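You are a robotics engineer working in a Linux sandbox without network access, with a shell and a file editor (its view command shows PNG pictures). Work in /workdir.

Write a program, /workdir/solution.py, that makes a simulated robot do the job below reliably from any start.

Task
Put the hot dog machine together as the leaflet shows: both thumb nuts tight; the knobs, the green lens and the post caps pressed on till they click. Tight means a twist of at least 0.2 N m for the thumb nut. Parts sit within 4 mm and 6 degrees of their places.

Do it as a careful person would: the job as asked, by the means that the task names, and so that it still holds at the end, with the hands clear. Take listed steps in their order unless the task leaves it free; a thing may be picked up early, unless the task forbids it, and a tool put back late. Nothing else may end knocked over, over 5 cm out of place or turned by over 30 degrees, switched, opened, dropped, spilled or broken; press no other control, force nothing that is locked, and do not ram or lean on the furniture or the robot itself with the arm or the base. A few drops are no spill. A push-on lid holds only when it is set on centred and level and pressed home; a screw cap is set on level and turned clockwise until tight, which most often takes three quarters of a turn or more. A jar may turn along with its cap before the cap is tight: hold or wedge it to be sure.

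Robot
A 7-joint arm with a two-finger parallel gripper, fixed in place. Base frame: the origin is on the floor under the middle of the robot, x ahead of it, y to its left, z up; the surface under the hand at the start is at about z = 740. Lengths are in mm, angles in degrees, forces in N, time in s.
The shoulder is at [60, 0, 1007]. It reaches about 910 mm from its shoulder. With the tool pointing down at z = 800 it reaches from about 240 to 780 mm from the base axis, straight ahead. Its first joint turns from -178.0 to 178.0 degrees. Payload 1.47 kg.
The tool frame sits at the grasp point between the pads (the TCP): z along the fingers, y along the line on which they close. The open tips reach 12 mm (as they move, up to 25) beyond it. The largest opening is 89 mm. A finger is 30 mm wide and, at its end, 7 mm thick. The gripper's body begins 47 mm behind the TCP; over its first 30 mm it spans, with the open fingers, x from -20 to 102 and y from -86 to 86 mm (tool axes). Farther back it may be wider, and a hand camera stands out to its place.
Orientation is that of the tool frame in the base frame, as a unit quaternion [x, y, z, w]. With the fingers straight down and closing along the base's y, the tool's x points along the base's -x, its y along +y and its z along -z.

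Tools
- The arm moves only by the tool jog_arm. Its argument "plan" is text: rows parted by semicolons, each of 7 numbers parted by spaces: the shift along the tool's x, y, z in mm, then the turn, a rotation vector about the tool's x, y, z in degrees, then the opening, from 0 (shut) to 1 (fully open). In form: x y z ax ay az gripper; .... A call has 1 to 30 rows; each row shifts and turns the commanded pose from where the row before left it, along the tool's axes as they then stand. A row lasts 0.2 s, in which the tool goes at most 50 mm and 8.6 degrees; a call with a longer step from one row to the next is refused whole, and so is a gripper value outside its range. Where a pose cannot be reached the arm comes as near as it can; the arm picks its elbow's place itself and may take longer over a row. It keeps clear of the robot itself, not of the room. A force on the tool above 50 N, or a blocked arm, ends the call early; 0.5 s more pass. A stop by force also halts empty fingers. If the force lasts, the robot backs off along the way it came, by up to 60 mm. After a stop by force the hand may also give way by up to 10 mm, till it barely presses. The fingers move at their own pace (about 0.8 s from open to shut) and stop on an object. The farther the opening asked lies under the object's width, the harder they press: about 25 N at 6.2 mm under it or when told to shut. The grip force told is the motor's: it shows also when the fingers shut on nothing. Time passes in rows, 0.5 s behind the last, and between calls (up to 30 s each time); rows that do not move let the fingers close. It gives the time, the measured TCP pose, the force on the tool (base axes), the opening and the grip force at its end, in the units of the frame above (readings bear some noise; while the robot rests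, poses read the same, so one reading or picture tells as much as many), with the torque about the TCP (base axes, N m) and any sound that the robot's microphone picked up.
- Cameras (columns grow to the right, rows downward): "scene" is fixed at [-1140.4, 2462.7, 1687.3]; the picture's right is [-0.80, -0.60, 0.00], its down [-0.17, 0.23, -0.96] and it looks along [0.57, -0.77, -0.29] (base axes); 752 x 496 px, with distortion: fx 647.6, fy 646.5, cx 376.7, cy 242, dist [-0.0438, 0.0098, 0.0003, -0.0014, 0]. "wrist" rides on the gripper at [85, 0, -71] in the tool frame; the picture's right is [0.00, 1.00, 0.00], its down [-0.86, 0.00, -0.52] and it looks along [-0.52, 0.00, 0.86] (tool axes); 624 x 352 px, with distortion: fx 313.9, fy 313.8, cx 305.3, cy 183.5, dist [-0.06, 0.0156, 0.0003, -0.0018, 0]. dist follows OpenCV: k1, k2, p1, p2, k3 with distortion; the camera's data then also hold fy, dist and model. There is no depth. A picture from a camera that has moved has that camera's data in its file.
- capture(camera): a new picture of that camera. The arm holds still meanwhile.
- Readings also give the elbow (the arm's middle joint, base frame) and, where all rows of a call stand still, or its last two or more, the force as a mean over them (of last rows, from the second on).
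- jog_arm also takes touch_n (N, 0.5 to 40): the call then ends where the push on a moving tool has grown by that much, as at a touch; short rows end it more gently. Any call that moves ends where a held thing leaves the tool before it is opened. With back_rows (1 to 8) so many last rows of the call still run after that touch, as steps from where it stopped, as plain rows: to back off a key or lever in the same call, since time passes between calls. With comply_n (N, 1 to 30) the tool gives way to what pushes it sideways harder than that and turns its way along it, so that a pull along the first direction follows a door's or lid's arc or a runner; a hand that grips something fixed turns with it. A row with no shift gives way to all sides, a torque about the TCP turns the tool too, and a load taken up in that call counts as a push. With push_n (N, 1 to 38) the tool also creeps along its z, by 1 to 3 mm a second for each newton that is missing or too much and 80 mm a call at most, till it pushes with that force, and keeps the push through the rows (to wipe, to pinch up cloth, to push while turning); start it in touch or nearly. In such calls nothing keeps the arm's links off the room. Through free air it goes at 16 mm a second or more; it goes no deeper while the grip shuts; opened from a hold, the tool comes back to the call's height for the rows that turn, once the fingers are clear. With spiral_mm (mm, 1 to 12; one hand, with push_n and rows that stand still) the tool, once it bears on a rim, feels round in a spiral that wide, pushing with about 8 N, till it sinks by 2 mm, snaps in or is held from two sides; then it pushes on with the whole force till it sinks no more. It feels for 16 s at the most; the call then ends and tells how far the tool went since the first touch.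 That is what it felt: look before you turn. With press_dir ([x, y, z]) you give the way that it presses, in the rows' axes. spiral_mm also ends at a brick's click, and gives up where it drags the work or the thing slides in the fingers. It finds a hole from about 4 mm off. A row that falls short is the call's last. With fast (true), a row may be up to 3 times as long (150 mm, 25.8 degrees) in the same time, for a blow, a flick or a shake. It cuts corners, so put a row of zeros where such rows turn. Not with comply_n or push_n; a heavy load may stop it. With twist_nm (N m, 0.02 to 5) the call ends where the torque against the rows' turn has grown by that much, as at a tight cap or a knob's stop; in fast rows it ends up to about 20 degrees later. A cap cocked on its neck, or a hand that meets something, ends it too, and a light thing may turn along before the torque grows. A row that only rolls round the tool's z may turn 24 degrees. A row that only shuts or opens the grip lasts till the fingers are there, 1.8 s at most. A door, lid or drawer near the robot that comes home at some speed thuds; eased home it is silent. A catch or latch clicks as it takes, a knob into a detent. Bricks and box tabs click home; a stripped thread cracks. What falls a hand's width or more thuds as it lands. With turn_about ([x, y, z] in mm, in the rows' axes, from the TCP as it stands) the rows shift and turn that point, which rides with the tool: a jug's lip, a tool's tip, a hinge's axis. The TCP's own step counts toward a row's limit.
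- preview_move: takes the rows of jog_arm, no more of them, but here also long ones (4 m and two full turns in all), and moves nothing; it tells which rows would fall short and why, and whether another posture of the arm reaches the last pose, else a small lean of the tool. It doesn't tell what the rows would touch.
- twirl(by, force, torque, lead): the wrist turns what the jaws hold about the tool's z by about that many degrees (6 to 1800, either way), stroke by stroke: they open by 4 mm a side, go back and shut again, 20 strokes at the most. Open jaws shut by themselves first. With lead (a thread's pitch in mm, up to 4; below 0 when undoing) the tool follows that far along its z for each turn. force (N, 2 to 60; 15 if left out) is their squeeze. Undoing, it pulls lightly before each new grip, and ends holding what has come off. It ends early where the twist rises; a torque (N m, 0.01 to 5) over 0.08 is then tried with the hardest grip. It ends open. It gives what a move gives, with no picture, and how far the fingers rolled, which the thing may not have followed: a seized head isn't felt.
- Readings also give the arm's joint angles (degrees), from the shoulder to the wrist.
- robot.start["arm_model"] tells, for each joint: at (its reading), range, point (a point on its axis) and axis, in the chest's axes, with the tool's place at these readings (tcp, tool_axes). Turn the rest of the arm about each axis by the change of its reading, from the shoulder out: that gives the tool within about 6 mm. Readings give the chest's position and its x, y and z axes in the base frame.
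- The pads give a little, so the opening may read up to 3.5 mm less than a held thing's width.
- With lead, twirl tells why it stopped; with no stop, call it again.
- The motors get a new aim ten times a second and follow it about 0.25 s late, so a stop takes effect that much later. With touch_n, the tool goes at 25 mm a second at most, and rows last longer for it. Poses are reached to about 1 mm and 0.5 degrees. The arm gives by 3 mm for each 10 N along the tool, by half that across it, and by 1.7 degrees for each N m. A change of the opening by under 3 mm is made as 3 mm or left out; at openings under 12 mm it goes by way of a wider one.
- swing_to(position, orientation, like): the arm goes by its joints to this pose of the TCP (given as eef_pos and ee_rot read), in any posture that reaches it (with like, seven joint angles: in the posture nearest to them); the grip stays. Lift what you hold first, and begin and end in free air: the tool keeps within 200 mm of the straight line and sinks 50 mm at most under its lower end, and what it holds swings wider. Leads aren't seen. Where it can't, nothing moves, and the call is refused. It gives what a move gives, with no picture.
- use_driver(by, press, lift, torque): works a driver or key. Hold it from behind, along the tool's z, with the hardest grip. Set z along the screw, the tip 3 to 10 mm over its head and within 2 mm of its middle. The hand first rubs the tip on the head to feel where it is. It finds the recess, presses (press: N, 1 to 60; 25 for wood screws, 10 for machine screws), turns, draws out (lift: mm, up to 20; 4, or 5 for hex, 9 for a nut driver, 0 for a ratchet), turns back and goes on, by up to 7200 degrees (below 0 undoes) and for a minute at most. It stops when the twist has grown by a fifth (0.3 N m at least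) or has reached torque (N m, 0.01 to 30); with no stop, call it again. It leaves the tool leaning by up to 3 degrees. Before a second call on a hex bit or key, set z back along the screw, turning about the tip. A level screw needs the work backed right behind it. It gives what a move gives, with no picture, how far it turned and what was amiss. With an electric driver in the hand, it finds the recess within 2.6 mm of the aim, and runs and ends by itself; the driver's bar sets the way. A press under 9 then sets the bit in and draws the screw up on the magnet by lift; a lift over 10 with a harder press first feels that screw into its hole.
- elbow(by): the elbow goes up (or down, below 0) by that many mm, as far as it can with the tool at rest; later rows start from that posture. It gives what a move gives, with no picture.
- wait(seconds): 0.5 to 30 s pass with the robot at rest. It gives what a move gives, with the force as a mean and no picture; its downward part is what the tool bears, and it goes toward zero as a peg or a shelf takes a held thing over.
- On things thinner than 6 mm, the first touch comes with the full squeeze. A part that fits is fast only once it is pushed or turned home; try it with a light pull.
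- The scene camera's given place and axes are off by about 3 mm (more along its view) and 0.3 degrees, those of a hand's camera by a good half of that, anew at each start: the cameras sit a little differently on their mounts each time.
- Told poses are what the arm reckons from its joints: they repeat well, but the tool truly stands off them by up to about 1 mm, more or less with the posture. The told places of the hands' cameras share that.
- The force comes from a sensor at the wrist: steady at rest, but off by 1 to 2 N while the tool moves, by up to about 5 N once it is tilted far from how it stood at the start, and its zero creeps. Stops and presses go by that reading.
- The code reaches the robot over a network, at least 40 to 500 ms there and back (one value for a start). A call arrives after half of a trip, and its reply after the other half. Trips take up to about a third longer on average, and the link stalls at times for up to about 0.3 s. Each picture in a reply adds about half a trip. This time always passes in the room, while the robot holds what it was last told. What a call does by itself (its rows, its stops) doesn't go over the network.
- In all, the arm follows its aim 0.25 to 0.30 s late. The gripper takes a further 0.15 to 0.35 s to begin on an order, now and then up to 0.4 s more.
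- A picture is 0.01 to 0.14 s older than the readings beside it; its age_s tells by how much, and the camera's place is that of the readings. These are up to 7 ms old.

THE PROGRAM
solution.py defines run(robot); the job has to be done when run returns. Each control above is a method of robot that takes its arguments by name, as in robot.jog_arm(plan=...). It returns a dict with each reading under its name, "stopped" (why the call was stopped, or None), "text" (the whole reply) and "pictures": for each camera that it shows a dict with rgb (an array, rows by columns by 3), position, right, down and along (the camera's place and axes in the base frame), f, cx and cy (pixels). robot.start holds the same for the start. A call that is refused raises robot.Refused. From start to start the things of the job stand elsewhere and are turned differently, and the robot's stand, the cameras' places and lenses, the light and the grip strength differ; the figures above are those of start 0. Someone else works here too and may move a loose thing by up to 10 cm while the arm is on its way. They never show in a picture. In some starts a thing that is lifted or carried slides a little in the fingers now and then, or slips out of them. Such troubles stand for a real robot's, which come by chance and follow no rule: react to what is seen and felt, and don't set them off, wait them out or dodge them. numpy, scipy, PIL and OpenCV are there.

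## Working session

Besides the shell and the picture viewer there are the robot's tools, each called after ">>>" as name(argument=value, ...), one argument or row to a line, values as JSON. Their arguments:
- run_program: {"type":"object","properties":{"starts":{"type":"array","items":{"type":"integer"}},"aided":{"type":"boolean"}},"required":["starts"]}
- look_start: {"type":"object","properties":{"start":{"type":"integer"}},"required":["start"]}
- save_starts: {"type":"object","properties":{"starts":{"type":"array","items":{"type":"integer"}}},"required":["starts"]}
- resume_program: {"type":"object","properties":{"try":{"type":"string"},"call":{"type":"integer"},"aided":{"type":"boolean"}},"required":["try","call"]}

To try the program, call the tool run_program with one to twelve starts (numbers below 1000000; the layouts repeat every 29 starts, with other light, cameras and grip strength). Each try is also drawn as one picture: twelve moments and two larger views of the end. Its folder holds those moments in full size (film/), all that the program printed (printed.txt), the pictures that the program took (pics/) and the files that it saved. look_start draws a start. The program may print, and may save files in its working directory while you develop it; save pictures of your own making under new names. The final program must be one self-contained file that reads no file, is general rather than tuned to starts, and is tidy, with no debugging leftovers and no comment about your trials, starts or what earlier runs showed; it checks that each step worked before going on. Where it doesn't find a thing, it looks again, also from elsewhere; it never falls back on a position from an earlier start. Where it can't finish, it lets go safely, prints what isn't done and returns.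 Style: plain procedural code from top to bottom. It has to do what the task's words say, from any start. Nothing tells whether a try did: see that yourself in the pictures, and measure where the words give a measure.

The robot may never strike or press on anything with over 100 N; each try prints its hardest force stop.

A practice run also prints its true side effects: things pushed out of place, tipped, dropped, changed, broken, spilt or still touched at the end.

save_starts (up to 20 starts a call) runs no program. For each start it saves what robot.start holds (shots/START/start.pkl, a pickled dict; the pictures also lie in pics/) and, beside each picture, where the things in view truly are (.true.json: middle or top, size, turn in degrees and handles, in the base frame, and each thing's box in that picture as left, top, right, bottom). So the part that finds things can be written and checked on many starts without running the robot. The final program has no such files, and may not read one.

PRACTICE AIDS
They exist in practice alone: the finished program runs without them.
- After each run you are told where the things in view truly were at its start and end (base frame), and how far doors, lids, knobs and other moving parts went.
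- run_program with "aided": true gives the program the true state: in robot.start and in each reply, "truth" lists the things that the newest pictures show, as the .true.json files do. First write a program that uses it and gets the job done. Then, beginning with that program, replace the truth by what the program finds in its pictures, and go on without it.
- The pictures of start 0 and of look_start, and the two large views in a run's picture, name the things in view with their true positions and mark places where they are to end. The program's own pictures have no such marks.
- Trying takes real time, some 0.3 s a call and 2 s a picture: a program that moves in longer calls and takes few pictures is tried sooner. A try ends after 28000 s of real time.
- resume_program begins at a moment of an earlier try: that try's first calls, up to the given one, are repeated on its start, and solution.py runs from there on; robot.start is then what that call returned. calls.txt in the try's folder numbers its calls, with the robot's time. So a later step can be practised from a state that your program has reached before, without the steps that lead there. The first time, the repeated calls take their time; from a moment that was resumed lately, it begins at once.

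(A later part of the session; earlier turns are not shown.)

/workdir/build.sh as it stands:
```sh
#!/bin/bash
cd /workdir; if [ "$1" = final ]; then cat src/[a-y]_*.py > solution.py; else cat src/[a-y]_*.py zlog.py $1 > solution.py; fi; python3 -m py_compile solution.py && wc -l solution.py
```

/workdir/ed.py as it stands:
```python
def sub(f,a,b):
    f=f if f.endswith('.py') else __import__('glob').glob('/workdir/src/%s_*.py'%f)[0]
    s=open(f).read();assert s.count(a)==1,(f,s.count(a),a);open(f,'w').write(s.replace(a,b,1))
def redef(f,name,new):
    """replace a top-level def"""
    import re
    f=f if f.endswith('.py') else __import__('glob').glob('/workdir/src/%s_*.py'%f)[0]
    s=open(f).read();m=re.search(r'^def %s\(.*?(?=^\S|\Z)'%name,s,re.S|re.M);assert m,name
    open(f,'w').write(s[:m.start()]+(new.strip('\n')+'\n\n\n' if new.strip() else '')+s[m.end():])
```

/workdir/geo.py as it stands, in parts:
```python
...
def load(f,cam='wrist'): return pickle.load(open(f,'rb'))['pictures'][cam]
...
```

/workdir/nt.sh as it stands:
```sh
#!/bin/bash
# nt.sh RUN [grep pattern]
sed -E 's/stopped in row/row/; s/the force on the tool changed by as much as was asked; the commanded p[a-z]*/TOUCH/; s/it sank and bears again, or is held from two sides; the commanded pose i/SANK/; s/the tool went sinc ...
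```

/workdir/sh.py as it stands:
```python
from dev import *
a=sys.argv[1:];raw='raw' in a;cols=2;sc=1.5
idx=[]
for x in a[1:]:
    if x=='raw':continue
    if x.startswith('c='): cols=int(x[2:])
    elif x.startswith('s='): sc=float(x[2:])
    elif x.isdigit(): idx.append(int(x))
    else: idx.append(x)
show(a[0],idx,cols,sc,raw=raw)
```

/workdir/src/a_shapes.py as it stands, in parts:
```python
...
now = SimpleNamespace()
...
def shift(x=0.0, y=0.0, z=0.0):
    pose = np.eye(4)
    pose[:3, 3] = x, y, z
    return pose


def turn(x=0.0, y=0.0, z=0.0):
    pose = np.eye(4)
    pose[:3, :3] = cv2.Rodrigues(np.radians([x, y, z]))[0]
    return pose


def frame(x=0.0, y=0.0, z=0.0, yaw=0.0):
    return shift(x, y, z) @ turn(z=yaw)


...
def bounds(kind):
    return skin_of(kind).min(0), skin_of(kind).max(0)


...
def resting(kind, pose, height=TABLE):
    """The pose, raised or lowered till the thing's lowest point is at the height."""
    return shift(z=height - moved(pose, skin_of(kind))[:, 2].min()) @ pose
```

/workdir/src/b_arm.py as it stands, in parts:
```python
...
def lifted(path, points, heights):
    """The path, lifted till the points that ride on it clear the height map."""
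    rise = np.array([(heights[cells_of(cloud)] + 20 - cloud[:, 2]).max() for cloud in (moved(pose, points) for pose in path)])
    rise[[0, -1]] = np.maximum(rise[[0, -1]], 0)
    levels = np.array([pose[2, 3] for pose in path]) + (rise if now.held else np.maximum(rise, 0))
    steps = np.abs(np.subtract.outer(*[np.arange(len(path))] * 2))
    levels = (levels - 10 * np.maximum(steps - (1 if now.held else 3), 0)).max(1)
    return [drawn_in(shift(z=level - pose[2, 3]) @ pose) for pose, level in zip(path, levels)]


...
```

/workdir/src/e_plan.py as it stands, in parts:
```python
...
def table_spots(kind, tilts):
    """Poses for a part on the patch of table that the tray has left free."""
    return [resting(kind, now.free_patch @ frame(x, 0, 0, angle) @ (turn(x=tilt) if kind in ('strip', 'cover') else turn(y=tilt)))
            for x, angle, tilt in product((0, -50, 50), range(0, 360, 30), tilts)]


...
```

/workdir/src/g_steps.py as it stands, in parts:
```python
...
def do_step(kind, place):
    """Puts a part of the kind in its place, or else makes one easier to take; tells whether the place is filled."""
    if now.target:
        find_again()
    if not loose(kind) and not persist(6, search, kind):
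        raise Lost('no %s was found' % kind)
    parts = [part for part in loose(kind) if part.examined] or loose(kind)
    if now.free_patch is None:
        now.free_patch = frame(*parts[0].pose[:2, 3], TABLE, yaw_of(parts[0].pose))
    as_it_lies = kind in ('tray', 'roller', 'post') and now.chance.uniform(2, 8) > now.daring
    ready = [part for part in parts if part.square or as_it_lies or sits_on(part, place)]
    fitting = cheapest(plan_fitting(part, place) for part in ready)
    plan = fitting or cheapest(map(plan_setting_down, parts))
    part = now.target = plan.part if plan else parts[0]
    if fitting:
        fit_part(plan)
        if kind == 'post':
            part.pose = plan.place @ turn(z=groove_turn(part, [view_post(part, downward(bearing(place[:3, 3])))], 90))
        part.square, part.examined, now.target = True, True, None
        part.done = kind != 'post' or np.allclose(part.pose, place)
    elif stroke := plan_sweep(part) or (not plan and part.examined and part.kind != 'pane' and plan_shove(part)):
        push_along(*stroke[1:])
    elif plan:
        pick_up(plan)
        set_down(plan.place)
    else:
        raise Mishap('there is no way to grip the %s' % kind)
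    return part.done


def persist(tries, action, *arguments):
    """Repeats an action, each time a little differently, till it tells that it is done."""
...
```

```bash
cd /workdir && export OMP_NUM_THREADS=1 && ./nt.sh 035_start105 'examine post \[|==|MISHAP|truth|DROP|groove|push_down|see_held' 150; cat > e13.py <<'E'
from ed import *
redef('e','table_spots','''def table_spots(kind, tilts):
    """Poses for a part on the patch of table that the tray has left free."""
    centre = shift(*-np.mean(bounds(kind), 0))
    return [resting(kind, now.free_patch @ frame(x, 0, 0, angle) @ (turn(x=tilt) if kind in ('strip', 'cover') else turn(y=tilt)) @ centre)
            for x, angle, tilt in product((0, -50, 50), range(0, 360, 30), tilts)]
''')
E
python3 e13.py; CAP=70 python3 res2.py 'dict(post=1)' pane 027_start105:422 027_start109:427 027_start115:376
```

```text
422 1458 == post at [530. 114. 748.] cost 23.6 open 34 roll -102 -117 lean 0 0 fit_part
431 1473 @@ DROP post step 8/29 [452. 229. 784.]
434 1478 !! MISHAP forced drop tool [420. 257. 951.] open 0.0
459 1544 groove 288
459 1544 == post at [434. 230. 740.] cost 22.2 open 34 roll 76 63 lean 1 0 fit_part
480 1592 groove 0
480 1592 == post at [ 540. -260. 748.] cost 24.5 open 34 roll 120 135 lean 0 0 fit_part
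490 1612 @@ DROP post step 1/25 [ 540. -259. 786.]
493 1617 !! MISHAP forced drop tool [ 494. -285. 954.] open 0.0
513 1687 examine post [ 436. -244. 747.] v16 True [ 437. -244. 749.] yaw -150 tilt 90 False q0.84
513 1687 truth [([437.0, -244.0, 749.0], 29.0, 90)]
513 1687 == post at [ 502. -207. 749.] cost 52.6 open 34 roll 80 -24 lean 30 60 fit_part
535 1746 groove 0
535 1746 == post at [ 263. -187. 795.] cost 13.5 open 34 roll 135 -45 lean 0 0 fit_part
557 1796 groove 0
1765 solution.py
```

>>> resume_program(
  try="027_start105",
  call=422,
  aided=true,
)

```text
start 105: the program ran to its end; ended at 1795 s after 140 calls; force stops 0; side effects: none; picture: runs/036_start105/film.png
truly, at the start (base frame, mm): hot dog machine middle [336.0, -35.0, 800.0], turned -87.0 degrees; grease tray middle [353.0, -320.0, 753.0], turned -4.0 degrees; steel roller middle [385.0, 357.0, 764.0], turned 0.0 degrees; steel roller middle [385.0, 315.0, 764.0], turned 0.0 degrees; steel roller middle [385.0, 271.0, 764.0], turned 0.0 degrees; steel roller middle [385.0, 225.0, 764.0], turned 0.0 degrees; steel roller middle [385.0, 181.0, 764.0], turned 0.0 degrees; bearing strip middle [302.0, 420.0, 754.0], turned 88.0 degrees; bearing cover middle [336.0, -455.0, 751.0], turned -87.0 degrees; guard post middle [530.0, 114.0, 823.0], turned 92.0 degrees; bearing strip middle [426.0, 528.0, 754.0], turned 145.0 degrees; bearing cover middle [304.0, -558.0, 751.0], turned -75.0 degrees; guard post middle [540.0, -260.0, 823.0], turned -88.0 degrees; guard pane middle [538.0, -73.0, 804.0], turned -88.0 degrees; thumb nut middle [564.0, -499.0, 747.0], turned -108.0 degrees; heat knob middle [555.0, -618.0, 750.0], turned -151.0 degrees
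truly, at the end (base frame, mm): hot dog machine middle [336.0, -35.0, 800.0], turned -87.0 degrees; grease tray middle [369.0, -36.0, 803.0], turned -87.0 degrees; steel roller middle [404.0, -32.0, 835.0], turned -87.0 degrees; steel roller middle [368.0, -35.0, 835.0], turned -87.0 degrees; steel roller middle [332.0, -36.0, 835.0], turned -87.0 degrees; steel roller middle [296.0, -37.0, 835.0], turned -87.0 degrees; steel roller middle [440.0, -31.0, 835.0], turned -87.0 degrees; bearing strip middle [375.0, -169.0, 829.0], turned 93.0 degrees; bearing cover middle [361.0, 109.0, 836.0], turned 93.0 degrees; guard post middle [249.0, 109.0, 870.0], turned 94.0 degrees; bearing strip middle [362.0, 101.0, 829.0], turned 93.0 degrees; bearing cover middle [377.0, -177.0, 836.0], turned -88.0 degrees; guard post middle [263.0, -187.0, 870.0], turned -89.0 degrees; guard pane middle [538.0, -73.0, 804.0], turned -88.0 degrees; thumb nut middle [362.0, 117.0, 855.0], turned -70.0 degrees; heat knob middle [234.0, -100.0, 807.0], turned 17.0 degrees
Trouble: forced drop
find holder 0 of 1
Trouble: forced drop
find holder 0 of 1
Trouble: enough
Not done: pane, cap, cap
done 17 calls 561 pics 25 cpu 22
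```

>>> resume_program(
  try="027_start115",
  call=376,
  aided=true,
)

```text
start 115: the program ran to its end; ended at 1673 s after 251 calls; force stops 0; side effects: dog post0 on the floor; picture: runs/037_start115/film.png
truly, at the start (base frame, mm): hot dog machine middle [346.0, 114.0, 800.0], turned -90.0 degrees; grease tray middle [337.0, -160.0, 753.0], turned 2.0 degrees; steel roller middle [364.0, 504.0, 764.0], turned 2.0 degrees; steel roller middle [365.0, 462.0, 764.0], turned 2.0 degrees; steel roller middle [366.0, 418.0, 764.0], turned 2.0 degrees; steel roller middle [368.0, 372.0, 764.0], turned 2.0 degrees; steel roller middle [369.0, 328.0, 764.0], turned 2.0 degrees; bearing strip middle [373.0, 592.0, 754.0], turned 104.0 degrees; bearing cover middle [379.0, -316.0, 751.0], turned -82.0 degrees; guard post middle [555.0, 300.0, 823.0], turned 94.0 degrees; bearing strip middle [585.0, 558.0, 754.0], turned 14.0 degrees; guard post middle [583.0, -73.0, 823.0], turned -86.0 degrees; guard pane middle [572.0, 114.0, 804.0], turned -86.0 degrees; post cap middle [675.0, -132.0, 748.0], turned -136.0 degrees; lamp lens middle [677.0, 125.0, 747.0], turned -131.0 degrees; roller rest middle [366.0, 417.0, 751.0], turned 2.0 degrees
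truly, at the end (base frame, mm): hot dog machine middle [346.0, 114.0, 800.0], turned -90.0 degrees; grease tray middle [380.0, 115.0, 803.0], turned 90.0 degrees; steel roller middle [415.0, 113.0, 835.0], turned 90.0 degrees; steel roller middle [378.0, 115.0, 835.0], turned 90.0 degrees; steel roller middle [342.0, 114.0, 835.0], turned 90.0 degrees; steel roller middle [306.0, 114.0, 835.0], turned 90.0 degrees; steel roller middle [450.0, 116.0, 835.0], turned 90.0 degrees; bearing cover middle [380.0, -30.0, 836.0], turned -90.0 degrees; bearing strip middle [379.0, -21.0, 829.0], turned 90.0 degrees; bearing cover middle [379.0, 259.0, 836.0], turned 90.0 degrees; guard post middle [265.0, 262.0, 870.0], turned 90.0 degrees; guard pane middle [572.0, 114.0, 804.0], turned -86.0 degrees; heat knob middle [241.0, 54.0, 807.0], turned 168.0 degrees; post cap middle [486.0, -453.0, 748.0], turned 102.0 degrees; thumb nut middle [687.0, -235.0, 747.0], turned -170.0 degrees; heat knob middle [241.0, 174.0, 807.0], turned 123.0 degrees
Trouble: forced drop
find holder 0 of 1
find holder 0 of 1
find holder 0 of 1
done 16 calls 625 pics 70 cpu 411
CAP
```

>>> resume_program(
  try="027_start115",
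  call=376,
  aided=true,
)

```text
start 115: the program ran to its end; ended at 1260 s after 140 calls; force stops 0; side effects: none; picture: runs/038_start115/film.png
truly, at the start (base frame, mm): hot dog machine middle [346.0, 114.0, 800.0], turned -90.0 degrees; grease tray middle [337.0, -160.0, 753.0], turned 2.0 degrees; steel roller middle [364.0, 504.0, 764.0], turned 2.0 degrees; steel roller middle [365.0, 462.0, 764.0], turned 2.0 degrees; steel roller middle [366.0, 418.0, 764.0], turned 2.0 degrees; steel roller middle [368.0, 372.0, 764.0], turned 2.0 degrees; steel roller middle [369.0, 328.0, 764.0], turned 2.0 degrees; bearing strip middle [373.0, 592.0, 754.0], turned 104.0 degrees; bearing cover middle [379.0, -316.0, 751.0], turned -82.0 degrees; guard post middle [555.0, 300.0, 823.0], turned 94.0 degrees; bearing strip middle [585.0, 558.0, 754.0], turned 14.0 degrees; guard post middle [583.0, -73.0, 823.0], turned -86.0 degrees; guard pane middle [572.0, 114.0, 804.0], turned -86.0 degrees; post cap middle [675.0, -132.0, 748.0], turned -136.0 degrees; lamp lens middle [677.0, 125.0, 747.0], turned -131.0 degrees; roller rest middle [366.0, 417.0, 751.0], turned 2.0 degrees
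truly, at the end (base frame, mm): hot dog machine middle [346.0, 114.0, 800.0], turned -90.0 degrees; grease tray middle [380.0, 115.0, 803.0], turned 90.0 degrees; steel roller middle [415.0, 113.0, 835.0], turned 90.0 degrees; steel roller middle [378.0, 115.0, 835.0], turned 90.0 degrees; steel roller middle [342.0, 114.0, 835.0], turned 90.0 degrees; steel roller middle [306.0, 114.0, 835.0], turned 90.0 degrees; steel roller middle [450.0, 116.0, 835.0], turned 90.0 degrees; bearing strip middle [378.0, 250.0, 829.0], turned 90.0 degrees; bearing cover middle [380.0, -30.0, 836.0], turned -90.0 degrees; guard post middle [265.0, 262.0, 870.0], turned 90.0 degrees; bearing strip middle [379.0, -21.0, 829.0], turned 90.0 degrees; bearing cover middle [379.0, 259.0, 836.0], turned 90.0 degrees; guard post middle [266.0, -34.0, 870.0], turned -90.0 degrees; guard pane middle [572.0, 114.0, 804.0], turned -86.0 degrees; thumb nut middle [378.0, 266.0, 855.0], turned -30.0 degrees; heat knob middle [241.0, 54.0, 807.0], turned 168.0 degrees
Trouble: forced drop
find holder 0 of 1
Trouble: forced drop
find holder 0 of 1
Trouble: enough
Not done: pane, cap, cap
done 17 calls 515 pics 25 cpu 16
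```

```bash
cd /workdir; for r in 036_start105 037_start115 038_start115; do echo $r; ./nt.sh $r 'examine post \[|==|MISHAP|truth|DROP|see_held|heard' 150 | head -24; done
```

```text
036_start105
422 1458 == post at [530. 114. 748.] cost 23.6 open 34 roll -102 -117 lean 0 0 fit_part
431 1476 @@ DROP post step 19/29 [336. 248. 808.]
434 1480 !! MISHAP forced drop tool [ 307. 212. 1006.] open 0.0
460 1550 examine post [429. 225. 758.] v5 True [429. 225. 759.] yaw -26 tilt 82 False q0.74
460 1550 truth [([429.0, 226.0, 758.0], 84.0, 82)]
460 1550 == post at [355. 233. 748.] cost 53.5 open 25 roll -33 125 lean 22 60 fit_part
483 1608 == post at [249. 108. 795.] cost 13.3 open 34 roll 153 63 lean 0 0 fit_part
505 1662 == post at [ 540. -260. 748.] cost 24.5 open 34 roll 120 135 lean 0 0 fit_part
515 1686 @@ DROP post step 19/25 [ 306. -256. 857.]
518 1691 !! MISHAP forced drop tool [ 279. -217. 1034.] open 0.0
537 1744 == post at [ 293. -238. 740.] cost 13.4 open 34 roll -43 -45 lean 0 0 fit_part
037_start115
376 977 == post at [556. 302. 748.] cost 24.8 open 34 roll -117 -142 lean 0 0 fit_part
387 1002 @@ DROP post step 20/25 [305. 316. 868.]
388 1002 . {'heard': 'thud'} F [-0.2, 0.1, -0.1] M [-0.05, -0.05, -0.01] open 28.1
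389 1003 . {'heard': 'thud, thud'} F [-0.3, 0.2, 0.4] M [-0.05, -0.07, -0.01] open 28.1
390 1006 !! MISHAP forced drop tool [ 276. 277. 1036.] open 0.0
432 1132 examine post [199. 398. 836.] v14 False q0.21
440 1154 examine post [181. 299. 749.] v17 False q0.34
453 1192 examine post [ 506. -604. 749.] v20 False q0.36
453 1192 == post at [584. -72. 748.] cost 34.1 open 34 roll -78 38 lean 0 0 fit_part
519 1374 examine post [ 763. -528. 828.] v38 False q0.18
534 1409 examine post [ 469. -587. 790.] v41 False q0.23
544 1434 examine post [ 852. -242. 856.] v44 False q0.22
575 1545 examine post [208. 358. 876.] v53 False q0.19
611 1636 examine post [ 773. -515. 838.] v65 False q0.18
038_start115
376 977 == post at [556. 302. 748.] cost 24.8 open 34 roll -117 -142 lean 0 0 fit_part
387 1000 @@ DROP post step 11/25 [412. 372. 783.]
390 1004 !! MISHAP forced drop tool [375. 367. 976.] open 0.0
412 1059 examine post [383. 460. 749.] v5 True [382. 460. 749.] yaw 98 tilt 90 False q0.68
412 1059 truth [([381.0, 460.0, 753.0], 99.0, 86)]
412 1059 == post at [393. 386. 749.] cost 54.7 open 28 roll -145 23 lean 30 60 fit_part
434 1104 == post at [266. 262. 795.] cost 14.1 open 34 roll 38 -142 lean 0 0 fit_part
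459 1154 == post at [584. -72. 748.] cost 25.4 open 34 roll 102 99 lean 0 0 fit_part
473 1183 @@ DROP post step 22/27 [313. -73. 868.]
474 1183 . {'heard': 'thud'} F [0.0, 0.0, 0.4] M [-0.03, -0.03, 0.0] open 28.1
476 1187 !! MISHAP forced drop tool [ 278. -43. 1034.] open 0.0
494 1224 == post at [297. -59. 740.] cost 12.6 open 34 roll -80 -81 lean 0 0 fit_part
```

```bash
cd /workdir && export OMP_NUM_THREADS=1 && cat > e14.py <<'E'
from ed import *
sub('b',"""    levels = (levels - 10 * np.maximum(steps - (1 if now.held else 3), 0)).max(1)
""","""    levels = (levels - (18 * np.maximum(steps - 1, 0) if now.held else 10 * np.maximum(steps - 3, 0))).max(1)
""")
sub('g',"persist(6, search, kind)","persist(4, search, kind)")
E
python3 e14.py; ./build.sh; mkdir -p tmp/src_039; cp src/*.py tmp/src_039/
```

```text
1726 solution.py
```

>>> run_program(
  starts=[150,165,145,148,149,152,153,157,158,164],
  aided=true,
)

```text
start 150: the program ran to its end; ended at 1356 s after 523 calls; force stops 0; side effects: none; picture: runs/039_start150/film.png
truly, at the start (base frame, mm): hot dog machine middle [345.0, -201.0, 800.0], turned 44.0 degrees; grease tray middle [157.0, -400.0, 753.0], turned -46.0 degrees; steel roller middle [694.0, 42.0, 764.0], turned -58.0 degrees; steel roller middle [659.0, 20.0, 764.0], turned -58.0 degrees; steel roller middle [621.0, -3.0, 764.0], turned -58.0 degrees; steel roller middle [582.0, -28.0, 764.0], turned -58.0 degrees; steel roller middle [545.0, -51.0, 764.0], turned -58.0 degrees; bearing strip middle [785.0, 159.0, 754.0], turned -138.0 degrees; bearing cover middle [33.0, -483.0, 751.0], turned -122.0 degrees; guard post middle [631.0, -225.0, 823.0], turned 45.0 degrees; bearing strip middle [849.0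, 6.0, 754.0], turned -129.0 degrees; bearing cover middle [2.0, -692.0, 751.0], turned 35.0 degrees; guard post middle [366.0, -489.0, 823.0], turned -135.0 degrees; guard pane middle [500.0, -359.0, 804.0], turned -135.0 degrees; thumb nut middle [151.0, -697.0, 747.0], turned 60.0 degrees; heat knob middle [351.0, -607.0, 750.0], turned 9.0 degrees
truly, at the end (base frame, mm): hot dog machine middle [345.0, -201.0, 800.0], turned 44.0 degrees; grease tray middle [322.0, -178.0, 803.0], turned 44.0 degrees; steel roller middle [273.0, -125.0, 835.0], turned 44.0 degrees; steel roller middle [298.0, -152.0, 835.0], turned 44.0 degrees; steel roller middle [373.0, -230.0, 835.0], turned 44.0 degrees; steel roller middle [322.0, -178.0, 835.0], turned 44.0 degrees; steel roller middle [347.0, -205.0, 835.0], turned 44.0 degrees; bearing strip middle [224.0, -271.0, 829.0], turned -136.0 degrees; bearing cover middle [218.0, -277.0, 836.0], turned -136.0 degrees; guard post middle [508.0, -157.0, 870.0], turned 44.0 degrees; bearing cover middle [426.0, -78.0, 836.0], turned 44.0 degrees; guard post middle [293.0, -361.0, 870.0], turned -136.0 degrees; guard pane middle [400.0, -259.0, 877.0], turned -136.0 degrees; thumb nut middle [432.0, -73.0, 855.0], turned 114.0 degrees; heat knob middle [374.0, -318.0, 807.0], turned 27.0 degrees; post cap middle [508.0, -157.0, 945.0], turned -168.0 degrees
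The hot dog machine is put together.
done 20 calls 523 pics 58 cpu 110

start 165: the program ran to its end; ended at 1468 s after 526 calls; force stops 0; side effects: none; picture: runs/039_start165/film.png
truly, at the start (base frame, mm): hot dog machine middle [343.0, -37.0, 800.0], turned -89.0 degrees; grease tray middle [357.0, -333.0, 753.0], turned -175.0 degrees; steel roller middle [385.0, 357.0, 764.0], turned 0.0 degrees; steel roller middle [364.0, 535.0, 752.0], turned -171.0 degrees; steel roller middle [385.0, 271.0, 764.0], turned 0.0 degrees; steel roller middle [385.0, 225.0, 764.0], turned 0.0 degrees; steel roller middle [385.0, 181.0, 764.0], turned 0.0 degrees; bearing strip middle [362.0, 435.0, 754.0], turned 86.0 degrees; bearing cover middle [330.0, -463.0, 751.0], turned -90.0 degrees; guard post middle [581.0, 108.0, 823.0], turned 89.0 degrees; bearing strip middle [335.0, 470.0, 754.0], turned -90.0 degrees; guard post middle [572.0, -266.0, 823.0], turned -91.0 degrees; guard pane middle [579.0, -79.0, 804.0], turned -91.0 degrees; thumb nut middle [515.0, -523.0, 747.0], turned -168.0 degrees; heat knob middle [756.0, -424.0, 750.0], turned 42.0 degrees; post cap middle [652.0, -541.0, 748.0], turned -173.0 degrees
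truly, at the end (base frame, mm): hot dog machine middle [343.0, -37.0, 800.0], turned -89.0 degrees; grease tray middle [377.0, -37.0, 803.0], turned 91.0 degrees; steel roller middle [339.0, -38.0, 835.0], turned -89.0 degrees; steel roller middle [303.0, -38.0, 835.0], turned 91.0 degrees; steel roller middle [375.0, -37.0, 835.0], turned -89.0 degrees; steel roller middle [411.0, -36.0, 835.0], turned -89.0 degrees; steel roller middle [447.0, -35.0, 835.0], turned -89.0 degrees; bearing strip middle [372.0, 99.0, 829.0], turned 91.0 degrees; bearing cover middle [379.0, -180.0, 836.0], turned -89.0 degrees; guard post middle [260.0, 110.0, 870.0], turned 91.0 degrees; bearing cover middle [374.0, 107.0, 836.0], turned 91.0 degrees; guard post middle [266.0, -187.0, 870.0], turned -89.0 degrees; guard pane middle [262.0, -38.0, 877.0], turned -89.0 degrees; heat knob middle [239.0, -99.0, 807.0], turned 133.0 degrees; post cap middle [266.0, -187.0, 945.0], turned 21.0 degrees; thumb nut middle [373.0, 114.0, 855.0], turned -161.0 degrees
The hot dog machine is put together.
done 20 calls 525 pics 59 cpu 124

start 145: the program ran to its end; ended at 1965 s after 671 calls; force stops 0; side effects: none; picture: runs/039_start145/film.png
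truly, at the start (base frame, mm): hot dog machine middle [375.0, 118.0, 800.0], turned -90.0 degrees; grease tray middle [410.0, -187.0, 753.0], turned -177.0 degrees; steel roller middle [368.0, 511.0, 764.0], turned -1.0 degrees; steel roller middle [367.0, 469.0, 764.0], turned -1.0 degrees; steel roller middle [365.0, 425.0, 764.0], turned -1.0 degrees; steel roller middle [364.0, 379.0, 764.0], turned -1.0 degrees; steel roller middle [363.0, 335.0, 764.0], turned -1.0 degrees; bearing strip middle [413.0, 700.0, 754.0], turned 80.0 degrees; bearing cover middle [404.0, -323.0, 751.0], turned -86.0 degrees; guard post middle [583.0, 334.0, 823.0], turned 96.0 degrees; bearing strip middle [349.0, 600.0, 754.0], turned 88.0 degrees; bearing cover middle [380.0, -388.0, 751.0], turned -90.0 degrees; guard post middle [624.0, -38.0, 823.0], turned -84.0 degrees; guard pane middle [606.0, 148.0, 804.0], turned -84.0 degrees; post cap middle [711.0, 56.0, 748.0], turned -7.0 degrees; heat knob middle [747.0, -130.0, 750.0], turned -63.0 degrees
truly, at the end (base frame, mm): hot dog machine middle [375.0, 118.0, 800.0], turned -90.0 degrees; grease tray middle [408.0, 117.0, 803.0], turned -90.0 degrees; steel roller middle [442.0, 117.0, 835.0], turned 90.0 degrees; steel roller middle [406.0, 117.0, 835.0], turned 90.0 degrees; steel roller middle [370.0, 118.0, 835.0], turned 90.0 degrees; steel roller middle [334.0, 117.0, 835.0], turned 90.0 degrees; steel roller middle [479.0, 117.0, 835.0], turned 90.0 degrees; bearing strip middle [407.0, -18.0, 829.0], turned 90.0 degrees; bearing cover middle [409.0, 261.0, 836.0], turned 90.0 degrees; guard post middle [295.0, 266.0, 870.0], turned 90.0 degrees; bearing strip middle [407.0, 253.0, 829.0], turned 90.0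 degrees; bearing cover middle [408.0, -26.0, 836.0], turned -90.0 degrees; guard post middle [294.0, -30.0, 870.0], turned -90.0 degrees; guard pane middle [294.0, 118.0, 877.0], turned -90.0 degrees; thumb nut middle [408.0, 269.0, 855.0], turned -177.0 degrees; heat knob middle [269.0, 58.0, 807.0], turned 177.0 degrees
Trouble: the strip is not where it was
Trouble: the arm was stopped on its way
Trouble: the cap is not where it was
The hot dog machine is put together.
done 20 calls 669 pics 91 cpu 159

start 148: the program ran to its end; ended at 1868 s after 706 calls; force stops 0; side effects: none; picture: runs/039_start148/film.png
truly, at the start (base frame, mm): hot dog machine middle [399.0, 1.0, 800.0], turned -89.0 degrees; grease tray middle [408.0, -282.0, 753.0], turned -1.0 degrees; steel roller middle [403.0, 416.0, 764.0], turned 1.0 degrees; steel roller middle [403.0, 374.0, 764.0], turned 1.0 degrees; steel roller middle [403.0, 330.0, 764.0], turned 1.0 degrees; steel roller middle [404.0, 284.0, 764.0], turned 1.0 degrees; steel roller middle [404.0, 240.0, 764.0], turned 1.0 degrees; bearing strip middle [354.0, 496.0, 754.0], turned 88.0 degrees; bearing cover middle [374.0, -408.0, 751.0], turned -93.0 degrees; guard post middle [572.0, 148.0, 823.0], turned 93.0 degrees; bearing strip middle [353.0, 568.0, 754.0], turned 113.0 degrees; bearing cover middle [373.0, -486.0, 751.0], turned -92.0 degrees; guard post middle [591.0, -226.0, 823.0], turned -87.0 degrees; guard pane middle [584.0, -39.0, 804.0], turned -87.0 degrees; thumb nut middle [796.0, -248.0, 747.0], turned 29.0 degrees; heat knob middle [555.0, -420.0, 750.0], turned -3.0 degrees
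truly, at the end (base frame, mm): hot dog machine middle [399.0, 1.0, 800.0], turned -89.0 degrees; grease tray middle [432.0, 1.0, 803.0], turned -89.0 degrees; steel roller middle [503.0, 3.0, 835.0], turned -89.0 degrees; steel roller middle [467.0, 2.0, 835.0], turned -89.0 degrees; steel roller middle [430.0, 2.0, 835.0], turned -89.0 degrees; steel roller middle [394.0, 2.0, 835.0], turned -89.0 degrees; steel roller middle [359.0, 2.0, 835.0], turned -89.0 degrees; bearing strip middle [433.0, -134.0, 829.0], turned 91.0 degrees; bearing cover middle [429.0, 145.0, 836.0], turned 90.0 degrees; guard post middle [317.0, 149.0, 870.0], turned 91.0 degrees; bearing strip middle [429.0, 137.0, 829.0], turned 91.0 degrees; bearing cover middle [432.0, -142.0, 836.0], turned -90.0 degrees; guard post middle [320.0, -148.0, 870.0], turned -89.0 degrees; guard pane middle [318.0, 2.0, 877.0], turned -90.0 degrees; thumb nut middle [432.0, -149.0, 855.0], turned 7.0 degrees; heat knob middle [293.0, 60.0, 807.0], turned 58.0 degrees
Trouble: the cover is not where it was
Trouble: the cover does not sit right
Trouble: the nut is not where it was
The hot dog machine is put together.
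done 20 calls 703 pics 98 cpu 184

start 149: the program ran to its end; ended at 1471 s after 539 calls; force stops 0; side effects: none; picture: runs/039_start149/film.png
truly, at the start (base frame, mm): hot dog machine middle [424.0, 8.0, 800.0], turned -94.0 degrees; grease tray middle [381.0, -274.0, 753.0], turned 4.0 degrees; steel roller middle [472.0, 410.0, 764.0], turned -1.0 degrees; steel roller middle [472.0, 368.0, 764.0], turned -1.0 degrees; steel roller middle [471.0, 324.0, 764.0], turned -1.0 degrees; steel roller middle [470.0, 278.0, 764.0], turned -1.0 degrees; steel roller middle [470.0, 234.0, 764.0], turned -1.0 degrees; bearing strip middle [398.0, 484.0, 754.0], turned -97.0 degrees; bearing cover middle [397.0, -408.0, 751.0], turned -96.0 degrees; guard post middle [626.0, 179.0, 823.0], turned 88.0 degrees; bearing strip middle [475.0, 559.0, 754.0], turned 99.0 degrees; bearing cover middle [350.0, -502.0, 751.0], turned -79.0 degrees; guard post middle [612.0, -194.0, 823.0], turned -92.0 degrees; guard pane middle [621.0, -8.0, 804.0], turned -92.0 degrees; thumb nut middle [394.0, -577.0, 747.0], turned -49.0 degrees; heat knob middle [572.0, -469.0, 750.0], turned 162.0 degrees
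truly, at the end (base frame, mm): hot dog machine middle [424.0, 8.0, 800.0], turned -94.0 degrees; grease tray middle [457.0, 6.0, 803.0], turned 85.0 degrees; steel roller middle [527.0, -1.0, 835.0], turned 86.0 degrees; steel roller middle [491.0, 3.0, 835.0], turned 86.0 degrees; steel roller middle [455.0, 5.0, 835.0], turned 86.0 degrees; steel roller middle [419.0, 8.0, 835.0], turned 86.0 degrees; steel roller middle [384.0, 10.0, 835.0], turned 86.0 degrees; bearing strip middle [445.0, -130.0, 829.0], turned -94.0 degrees; bearing cover middle [468.0, 149.0, 836.0], turned 86.0 degrees; guard post middle [355.0, 162.0, 870.0], turned 86.0 degrees; bearing strip middle [466.0, 141.0, 829.0], turned 86.0 degrees; bearing cover middle [446.0, -138.0, 836.0], turned -94.0 degrees; guard post middle [332.0, -134.0, 870.0], turned -94.0 degrees; guard pane middle [343.0, 13.0, 877.0], turned -94.0 degrees; thumb nut middle [468.0, 156.0, 855.0], turned 17.0 degrees; heat knob middle [314.0, -44.0, 807.0], turned -158.0 degrees
The hot dog machine is put together.
done 20 calls 539 pics 59 cpu 112

start 152: the program ran to its end; ended at 1799 s after 608 calls; force stops 0; side effects: none; picture: runs/039_start152/film.png
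truly, at the start (base frame, mm): hot dog machine middle [394.0, -113.0, 800.0], turned -89.0 degrees; grease tray middle [410.0, -387.0, 753.0], turned -3.0 degrees; steel roller middle [386.0, 287.0, 764.0], turned 11.0 degrees; steel roller middle [394.0, 246.0, 764.0], turned 11.0 degrees; steel roller middle [402.0, 202.0, 764.0], turned 11.0 degrees; steel roller middle [411.0, 157.0, 764.0], turned 11.0 degrees; steel roller middle [419.0, 114.0, 764.0], turned 11.0 degrees; bearing strip middle [340.0, 372.0, 754.0], turned -83.0 degrees; bearing cover middle [444.0, -523.0, 751.0], turned -95.0 degrees; guard post middle [617.0, 89.0, 823.0], turned 89.0 degrees; bearing strip middle [400.0, 490.0, 754.0], turned -134.0 degrees; bearing cover middle [430.0, -670.0, 751.0], turned -29.0 degrees; guard post middle [608.0, -284.0, 823.0], turned -91.0 degrees; guard pane middle [615.0, -98.0, 804.0], turned -91.0 degrees; thumb nut middle [572.0, -549.0, 747.0], turned -103.0 degrees; heat knob middle [657.0, -466.0, 750.0], turned 45.0 degrees
truly, at the end (base frame, mm): hot dog machine middle [394.0, -113.0, 800.0], turned -89.0 degrees; grease tray middle [428.0, -113.0, 803.0], turned -89.0 degrees; steel roller middle [499.0, -111.0, 835.0], turned -89.0 degrees; steel roller middle [462.0, -111.0, 835.0], turned -89.0 degrees; steel roller middle [390.0, -113.0, 835.0], turned -89.0 degrees; steel roller middle [354.0, -113.0, 835.0], turned -89.0 degrees; steel roller middle [426.0, -112.0, 835.0], turned -89.0 degrees; bearing strip middle [423.0, 23.0, 829.0], turned -89.0 degrees; bearing cover middle [424.0, 31.0, 836.0], turned 91.0 degrees; guard post middle [311.0, 33.0, 870.0], turned 91.0 degrees; bearing cover middle [431.0, -256.0, 836.0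], turned -89.0 degrees; guard post middle [317.0, -263.0, 870.0], turned -89.0 degrees; guard pane middle [314.0, -114.0, 877.0], turned -89.0 degrees; thumb nut middle [430.0, -264.0, 855.0], turned 42.0 degrees; heat knob middle [290.0, -176.0, 807.0], turned 46.0 degrees; post cap middle [311.0, 33.0, 945.0], turned 55.0 degrees
Trouble: the strip is not where it was
Trouble: the cover is not where it was
The hot dog machine is put together.
done 20 calls 605 pics 81 cpu 138

start 153: the program ran to its end; ended at 1635 s after 557 calls; force stops 0; side effects: none; picture: runs/039_start153/film.png
truly, at the start (base frame, mm): hot dog machine middle [422.0, 62.0, 800.0], turned -90.0 degrees; grease tray middle [401.0, -230.0, 753.0], turned 0.0 degrees; steel roller middle [435.0, 457.0, 764.0], turned 0.0 degrees; steel roller middle [435.0, 415.0, 764.0], turned 0.0 degrees; steel roller middle [435.0, 371.0, 764.0], turned 0.0 degrees; steel roller middle [435.0, 325.0, 764.0], turned 0.0 degrees; steel roller middle [435.0, 281.0, 764.0], turned 0.0 degrees; bearing strip middle [413.0, 522.0, 754.0], turned -97.0 degrees; bearing cover middle [381.0, -365.0, 751.0], turned -97.0 degrees; guard post middle [609.0, 218.0, 823.0], turned 89.0 degrees; bearing strip middle [486.0, 589.0, 754.0], turned -86.0 degrees; bearing cover middle [415.0, -466.0, 751.0], turned -93.0 degrees; guard post middle [600.0, -156.0, 823.0], turned -91.0 degrees; guard pane middle [607.0, 31.0, 804.0], turned -91.0 degrees; thumb nut middle [739.0, -205.0, 747.0], turned 33.0 degrees; heat knob middle [670.0, 110.0, 750.0], turned 168.0 degrees
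truly, at the end (base frame, mm): hot dog machine middle [422.0, 62.0, 800.0], turned -90.0 degrees; steel roller middle [525.0, 62.0, 835.0], turned 90.0 degrees; steel roller middle [489.0, 62.0, 835.0], turned 90.0 degrees; steel roller middle [381.0, 62.0, 835.0], turned 90.0 degrees; steel roller middle [417.0, 62.0, 835.0], turned 90.0 degrees; steel roller middle [453.0, 62.0, 835.0], turned -90.0 degrees; bearing cover middle [454.0, 206.0, 836.0], turned 90.0 degrees; guard post middle [341.0, 210.0, 870.0], turned 90.0 degrees; bearing cover middle [455.0, -81.0, 836.0], turned -90.0 degrees; guard post middle [341.0, -86.0, 870.0], turned -90.0 degrees; guard pane middle [341.0, 62.0, 877.0], turned -90.0 degrees; heat knob middle [316.0, 2.0, 807.0], turned 168.0 degrees; post cap middle [341.0, -86.0, 945.0], turned -84.0 degrees; heat knob middle [316.0, 122.0, 807.0], turned 165.0 degrees; lamp lens middle [316.0, 62.0, 803.0], turned 30.0 degrees
Trouble: the roller is not where it was
The hot dog machine is put together.
done 20 calls 557 pics 66 cpu 160

start 157: the program ran to its end; ended at 1760 s after 601 calls; force stops 0; side effects: none; picture: runs/039_start157/film.png
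truly, at the start (base frame, mm): hot dog machine middle [399.0, -63.0, 800.0], turned -93.0 degrees; grease tray middle [405.0, -330.0, 753.0], turned 0.0 degrees; steel roller middle [405.0, 336.0, 764.0], turned -3.0 degrees; steel roller middle [402.0, 294.0, 764.0], turned -3.0 degrees; steel roller middle [400.0, 250.0, 764.0], turned -3.0 degrees; steel roller middle [397.0, 204.0, 764.0], turned -3.0 degrees; steel roller middle [395.0, 160.0, 764.0], turned -3.0 degrees; bearing strip middle [379.0, 421.0, 754.0], turned 77.0 degrees; bearing cover middle [379.0, -457.0, 751.0], turned -89.0 degrees; guard post middle [615.0, 140.0, 823.0], turned 93.0 degrees; bearing strip middle [518.0, 562.0, 754.0], turned -130.0 degrees; bearing cover middle [416.0, -611.0, 751.0], turned -16.0 degrees; guard post middle [633.0, -233.0, 823.0], turned -87.0 degrees; guard pane middle [626.0, -47.0, 804.0], turned -87.0 degrees; thumb nut middle [648.0, -378.0, 747.0], turned -66.0 degrees; heat knob middle [538.0, -622.0, 750.0], turned 19.0 degrees
truly, at the end (base frame, mm): hot dog machine middle [399.0, -63.0, 800.0], turned -93.0 degrees; grease tray middle [431.0, -62.0, 803.0], turned 87.0 degrees; steel roller middle [503.0, -66.0, 835.0], turned -92.0 degrees; steel roller middle [467.0, -65.0, 835.0], turned -92.0 degrees; steel roller middle [395.0, -62.0, 835.0], turned -92.0 degrees; steel roller middle [359.0, -61.0, 835.0], turned -92.0 degrees; steel roller middle [431.0, -64.0, 835.0], turned -92.0 degrees; bearing strip middle [437.0, 71.0, 829.0], turned 88.0 degrees; bearing cover middle [425.0, -208.0, 836.0], turned -92.0 degrees; guard post middle [325.0, 89.0, 870.0], turned 88.0 degrees; bearing cover middle [438.0, 80.0, 836.0], turned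 88.0 degrees; guard post middle [312.0, -207.0, 870.0], turned -92.0 degrees; guard pane middle [319.0, -58.0, 877.0], turned -93.0 degrees; thumb nut middle [438.0, 87.0, 855.0], turned -56.0 degrees; heat knob middle [291.0, -118.0, 807.0], turned -178.0 degrees; post cap middle [325.0, 89.0, 945.0], turned -126.0 degrees
Trouble: the fingers met something beside the tray
The hot dog machine is put together.
done 20 calls 597 pics 74 cpu 137

start 158: the program ran to its end; ended at 1689 s after 630 calls; force stops 0; side effects: none; picture: runs/039_start158/film.png
truly, at the start (base frame, mm): hot dog machine middle [419.0, 102.0, 800.0], turned -86.0 degrees; grease tray middle [387.0, -176.0, 753.0], turned -2.0 degrees; steel roller middle [466.0, 519.0, 764.0], turned -1.0 degrees; steel roller middle [465.0, 477.0, 764.0], turned -1.0 degrees; steel roller middle [465.0, 433.0, 764.0], turned -1.0 degrees; steel roller middle [464.0, 387.0, 764.0], turned -1.0 degrees; steel roller middle [463.0, 343.0, 764.0], turned -1.0 degrees; bearing strip middle [386.0, 603.0, 754.0], turned -99.0 degrees; bearing cover middle [410.0, -340.0, 751.0], turned -76.0 degrees; guard post middle [605.0, 286.0, 823.0], turned 90.0 degrees; bearing strip middle [389.0, 668.0, 754.0], turned 77.0 degrees; bearing cover middle [449.0, -467.0, 751.0], turned -108.0 degrees; guard post middle [608.0, -88.0, 823.0], turned -90.0 degrees; guard pane middle [609.0, 99.0, 804.0], turned -90.0 degrees; thumb nut middle [662.0, -311.0, 747.0], turned 169.0 degrees; heat knob middle [578.0, -177.0, 750.0], turned 171.0 degrees
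truly, at the end (base frame, mm): hot dog machine middle [419.0, 102.0, 800.0], turned -86.0 degrees; grease tray middle [452.0, 104.0, 803.0], turned 94.0 degrees; steel roller middle [523.0, 110.0, 835.0], turned 94.0 degrees; steel roller middle [487.0, 107.0, 835.0], turned 94.0 degrees; steel roller middle [451.0, 105.0, 835.0], turned 94.0 degrees; steel roller middle [415.0, 102.0, 835.0], turned 94.0 degrees; steel roller middle [379.0, 99.0, 835.0], turned 94.0 degrees; bearing strip middle [441.0, 240.0, 829.0], turned -86.0 degrees; bearing cover middle [464.0, -39.0, 836.0], turned -86.0 degrees; guard post middle [328.0, 244.0, 870.0], turned 94.0 degrees; bearing strip middle [462.0, -30.0, 829.0], turned 94.0 degrees; bearing cover middle [441.0, 248.0, 836.0], turned 94.0 degrees; guard post middle [350.0, -52.0, 870.0], turned -86.0 degrees; guard pane middle [339.0, 95.0, 877.0], turned -86.0 degrees; thumb nut middle [440.0, 255.0, 855.0], turned -151.0 degrees; heat knob middle [310.0, 154.0, 807.0], turned -137.0 degrees
Trouble: the roller is not where it was
Trouble: the arm was stopped on its way
The hot dog machine is put together.
done 20 calls 628 pics 82 cpu 148

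start 164: the program ran to its end; ended at 3201 s after 1166 calls; force stops 0; side effects: none; picture: runs/039_start164/film.png
truly, at the start (base frame, mm): hot dog machine middle [387.0, -37.0, 800.0], turned -92.0 degrees; grease tray middle [432.0, -321.0, 753.0], turned 1.0 degrees; steel roller middle [516.0, 423.0, 752.0], turned -178.0 degrees; steel roller middle [421.0, 352.0, 764.0], turned -14.0 degrees; steel roller middle [410.0, 309.0, 764.0], turned -14.0 degrees; steel roller middle [399.0, 264.0, 764.0], turned -14.0 degrees; steel roller middle [389.0, 221.0, 764.0], turned -14.0 degrees; bearing strip middle [378.0, 555.0, 754.0], turned -108.0 degrees; bearing cover middle [422.0, -462.0, 751.0], turned 96.0 degrees; guard post middle [618.0, 79.0, 823.0], turned 88.0 degrees; bearing strip middle [452.0, 485.0, 754.0], turned -82.0 degrees; bearing cover middle [326.0, -619.0, 751.0], turned -19.0 degrees; guard post middle [606.0, -294.0, 823.0], turned -92.0 degrees; guard pane middle [614.0, -108.0, 804.0], turned -92.0 degrees; thumb nut middle [679.0, -413.0, 747.0], turned 50.0 degrees; heat knob middle [683.0, -126.0, 750.0], turned 143.0 degrees
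truly, at the end (base frame, mm): hot dog machine middle [387.0, -37.0, 800.0], turned -92.0 degrees; grease tray middle [420.0, -36.0, 803.0], turned -92.0 degrees; steel roller middle [490.0, -42.0, 835.0], turned 88.0 degrees; steel roller middle [454.0, -40.0, 835.0], turned -92.0 degrees; steel roller middle [418.0, -39.0, 835.0], turned -92.0 degrees; steel roller middle [382.0, -37.0, 835.0], turned -92.0 degrees; steel roller middle [346.0, -36.0, 835.0], turned -92.0 degrees; bearing strip middle [424.0, 97.0, 829.0], turned -92.0 degrees; bearing cover middle [414.0, -182.0, 836.0], turned -92.0 degrees; guard post middle [312.0, 114.0, 870.0], turned 88.0 degrees; bearing strip middle [413.0, -174.0, 829.0], turned -92.0 degrees; bearing cover middle [426.0, 105.0, 836.0], turned 88.0 degrees; guard post middle [300.0, -181.0, 870.0], turned -92.0 degrees; guard pane middle [306.0, -33.0, 877.0], turned -92.0 degrees; thumb nut middle [425.0, 112.0, 855.0], turned -76.0 degrees; heat knob middle [279.0, -93.0, 807.0], turned 119.0 degrees
Trouble: the cover is not where it was
Trouble: the knob is not where it was
Trouble: the cap does not sit right
Trouble: no cap was found
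Not done: cap
done 19 calls 1148 pics 234 cpu 643
```

```bash
cd /workdir; grep -n -B22 -A3 "cap does not sit" runs/039_start164/notes.txt | cut -c1-230; ./nt.sh 039_start164 'examine cap|truth' 150 | head -20
```

```text
203-653 1791    feel_down True [ 0.4  0.2  1.5  0.  -0.1  0.2]
204-658 1798    feel_down True excess 1.5
205-659 1798    . jog_arm {'push_n': 30}   {'heard': 'snap'} F [-0.6, -0.8, 29.8] M [0.06, -0.4, -0.01] open 0.0
206-659 1800    push_down None excess -0.5
207-666 1812   fit view_post post v96 [-0.   0.   0.   0.   0.1  0. ] q0.86
208-666 1812 == cap at [ 625. -572.  740.] cost 36.9 open 41 roll -144 3 lean 30 30 fit_part
209-670 1821   fit refit cap v97 [ 0.4 -0.2  0.   0.   0.  -0. ] q0.62
210-674 1826   fit refit cap v98 [ 1.4 -0.4  0.   0.   0.   0. ] q0.78
211-676 1829   held 24.8 F [0.4, -0.2, 1.0]
212-679 1841    feel_down True [ 0.4  0.1  8.2  0.1 -0.1 -0.3]
213-680 1841    . jog_arm {'push_n': 10, 'spiral_mm': 3} stopped in row 8: it sank and bears again, or is held from two sides; the commanded pose i  {'the tool went since the first touch': [0.0, -0.6, -6.0]} F [0.4, -0.1, -0.1] M 
214-680 1843    push_down None [ 1.7 -0.6  2.   0.2  0.2 -0.1]
215-685 1850    feel_down True excess 6.1
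216-686 1850    . jog_arm {'push_n': 30}   {} F [-0.4, 0.5, 29.7] M [0.01, -0.04, -0.01] open 0.0
217-686 1852    push_down None excess 5.3
218-687 1852    . jog_arm {'push_n': 30}   {} F [-0.4, 0.2, 29.6] M [0.05, -0.04, -0.02] open 0.0
219-687 1855    push_down None excess 5.3
220-690 1858    feel_down True excess 6.3
221-691 1858    . jog_arm {'push_n': 38}   {} F [0.0, 0.9, 36.6] M [-0.01, -0.02, -0.01] open 0.0
222-691 1860    push_down None excess 4.5
223-692 1860    . jog_arm {'push_n': 38}   {} F [-0.1, 0.7, 38.7] M [0.01, -0.04, -0.04] open 0.0
224-692 1862    push_down None excess 4.5
225:693 1863 !! MISHAP the cap does not sit right tool [ 296. -178.  984.] open 0.0
226-700 1877    REFUSED swing_to it found no way there; nothing moved [-20.1 -69.1  -8.1 155.9 -14.1  72.1  17.9] [ 260. -148. 1052.]
227-714 1929   straighten go_to [ 193. -273.  847.] [-19. -55. -61. 172. -75.  43.  49.] -> [-55.  -2.  -8.  93.  -0.  89.   0.]
228-716 1934  examine cap [ 215. -321.  766.] v102 False q0.00
240 555 truth [([422.0, -462.0, 751.0], 96.0, 0)]
716 1934 examine cap [ 215. -321. 766.] v102 False q0.00
732 1979 examine cap [ 207. -300. 785.] v105 False q0.00
746 2018 examine cap [ 215. -332. 752.] v108 False q0.00
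780 2108 examine cap [ 281. -149. 885.] v120 False q0.14
788 2133 examine cap [238. -83. 752.] v123 False q0.00
796 2156 examine cap [240. -95. 752.] v126 False q0.00
817 2236 examine cap [ 219. -312. 782.] v132 False q0.00
830 2273 examine cap [ 210. -319. 758.] v135 False q0.00
842 2305 examine cap [ 229. -342. 752.] v138 False q0.00
876 2394 examine cap [ 272. -142. 882.] v150 False q0.19
896 2466 examine cap [ 230. -343. 756.] v156 False q0.00
908 2498 examine cap [ 234. -324. 779.] v159 False q0.00
916 2524 examine cap [385. -76. 796.] v162 False q0.00
950 2614 examine cap [ 253. -116. 808.] v174 False q0.19
958 2639 examine cap [239. -96. 752.] v177 False q0.00
969 2670 examine cap [236. -96. 752.] v180 False q0.00
992 2747 examine cap [ 231. -346. 752.] v186 False q0.00
1004 2780 examine cap [ 232. -332. 752.] v189 False q0.00
1041 2873 examine cap [ 272. -156. 878.] v201 False q0.16
```

```bash
cd /workdir && export OMP_NUM_THREADS=1; python3 sh.py 039_start164 96 99 100 101 120 121 122 151 raw s=1.2 c=2; python3 - <<'E'
import pickle
L=pickle.load(open('/workdir/runs/039_start164/log.pkl','rb'))
for i in (96,97,98,99,100,101,120,121,122,151):
    print(i,[(t['name'],t['centre'],t['tilt']) for t in L[i]['truth'] if 'cap' in t['name'] or 'guard' in t['name']])
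E
```

```text
96 [('guard post', [313.0, 114.0, 870.0], 0), ('guard post', [300.0, -182.0, 870.0], 0), ('guard pane', [307.0, -34.0, 877.0], 0)]
97 [('guard post', [313.0, 114.0, 870.0], 0), ('guard post', [300.0, -182.0, 870.0], 0), ('guard pane', [307.0, -34.0, 877.0], 0)]
98 [('guard post', [313.0, 114.0, 870.0], 0), ('guard post', [300.0, -182.0, 870.0], 0), ('guard pane', [307.0, -34.0, 877.0], 0)]
99 [('guard post', [312.0, 114.0, 870.0], 0), ('guard post', [300.0, -182.0, 870.0], 0), ('guard pane', [306.0, -33.0, 877.0], 0)]
100 [('guard post', [312.0, 114.0, 870.0], 0), ('guard post', [300.0, -182.0, 870.0], 0), ('guard pane', [306.0, -33.0, 877.0], 0)]
101 [('guard post', [312.0, 114.0, 870.0], 0), ('guard post', [300.0, -182.0, 870.0], 0), ('guard pane', [306.0, -33.0, 877.0], 0)]
120 [('guard post', [312.0, 114.0, 870.0], 0), ('guard post', [300.0, -182.0, 870.0], 0), ('guard pane', [306.0, -33.0, 877.0], 0)]
121 [('guard post', [312.0, 114.0, 870.0], 0), ('guard post', [300.0, -182.0, 870.0], 0), ('guard pane', [306.0, -33.0, 877.0], 0)]
122 [('guard post', [312.0, 114.0, 870.0], 0), ('guard post', [300.0, -182.0, 870.0], 0), ('guard pane', [306.0, -33.0, 877.0], 0)]
151 [('guard post', [312.0, 114.0, 870.0], 0), ('guard post', [300.0, -182.0, 870.0], 0), ('guard pane', [306.0, -33.0, 877.0], 0)]
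```

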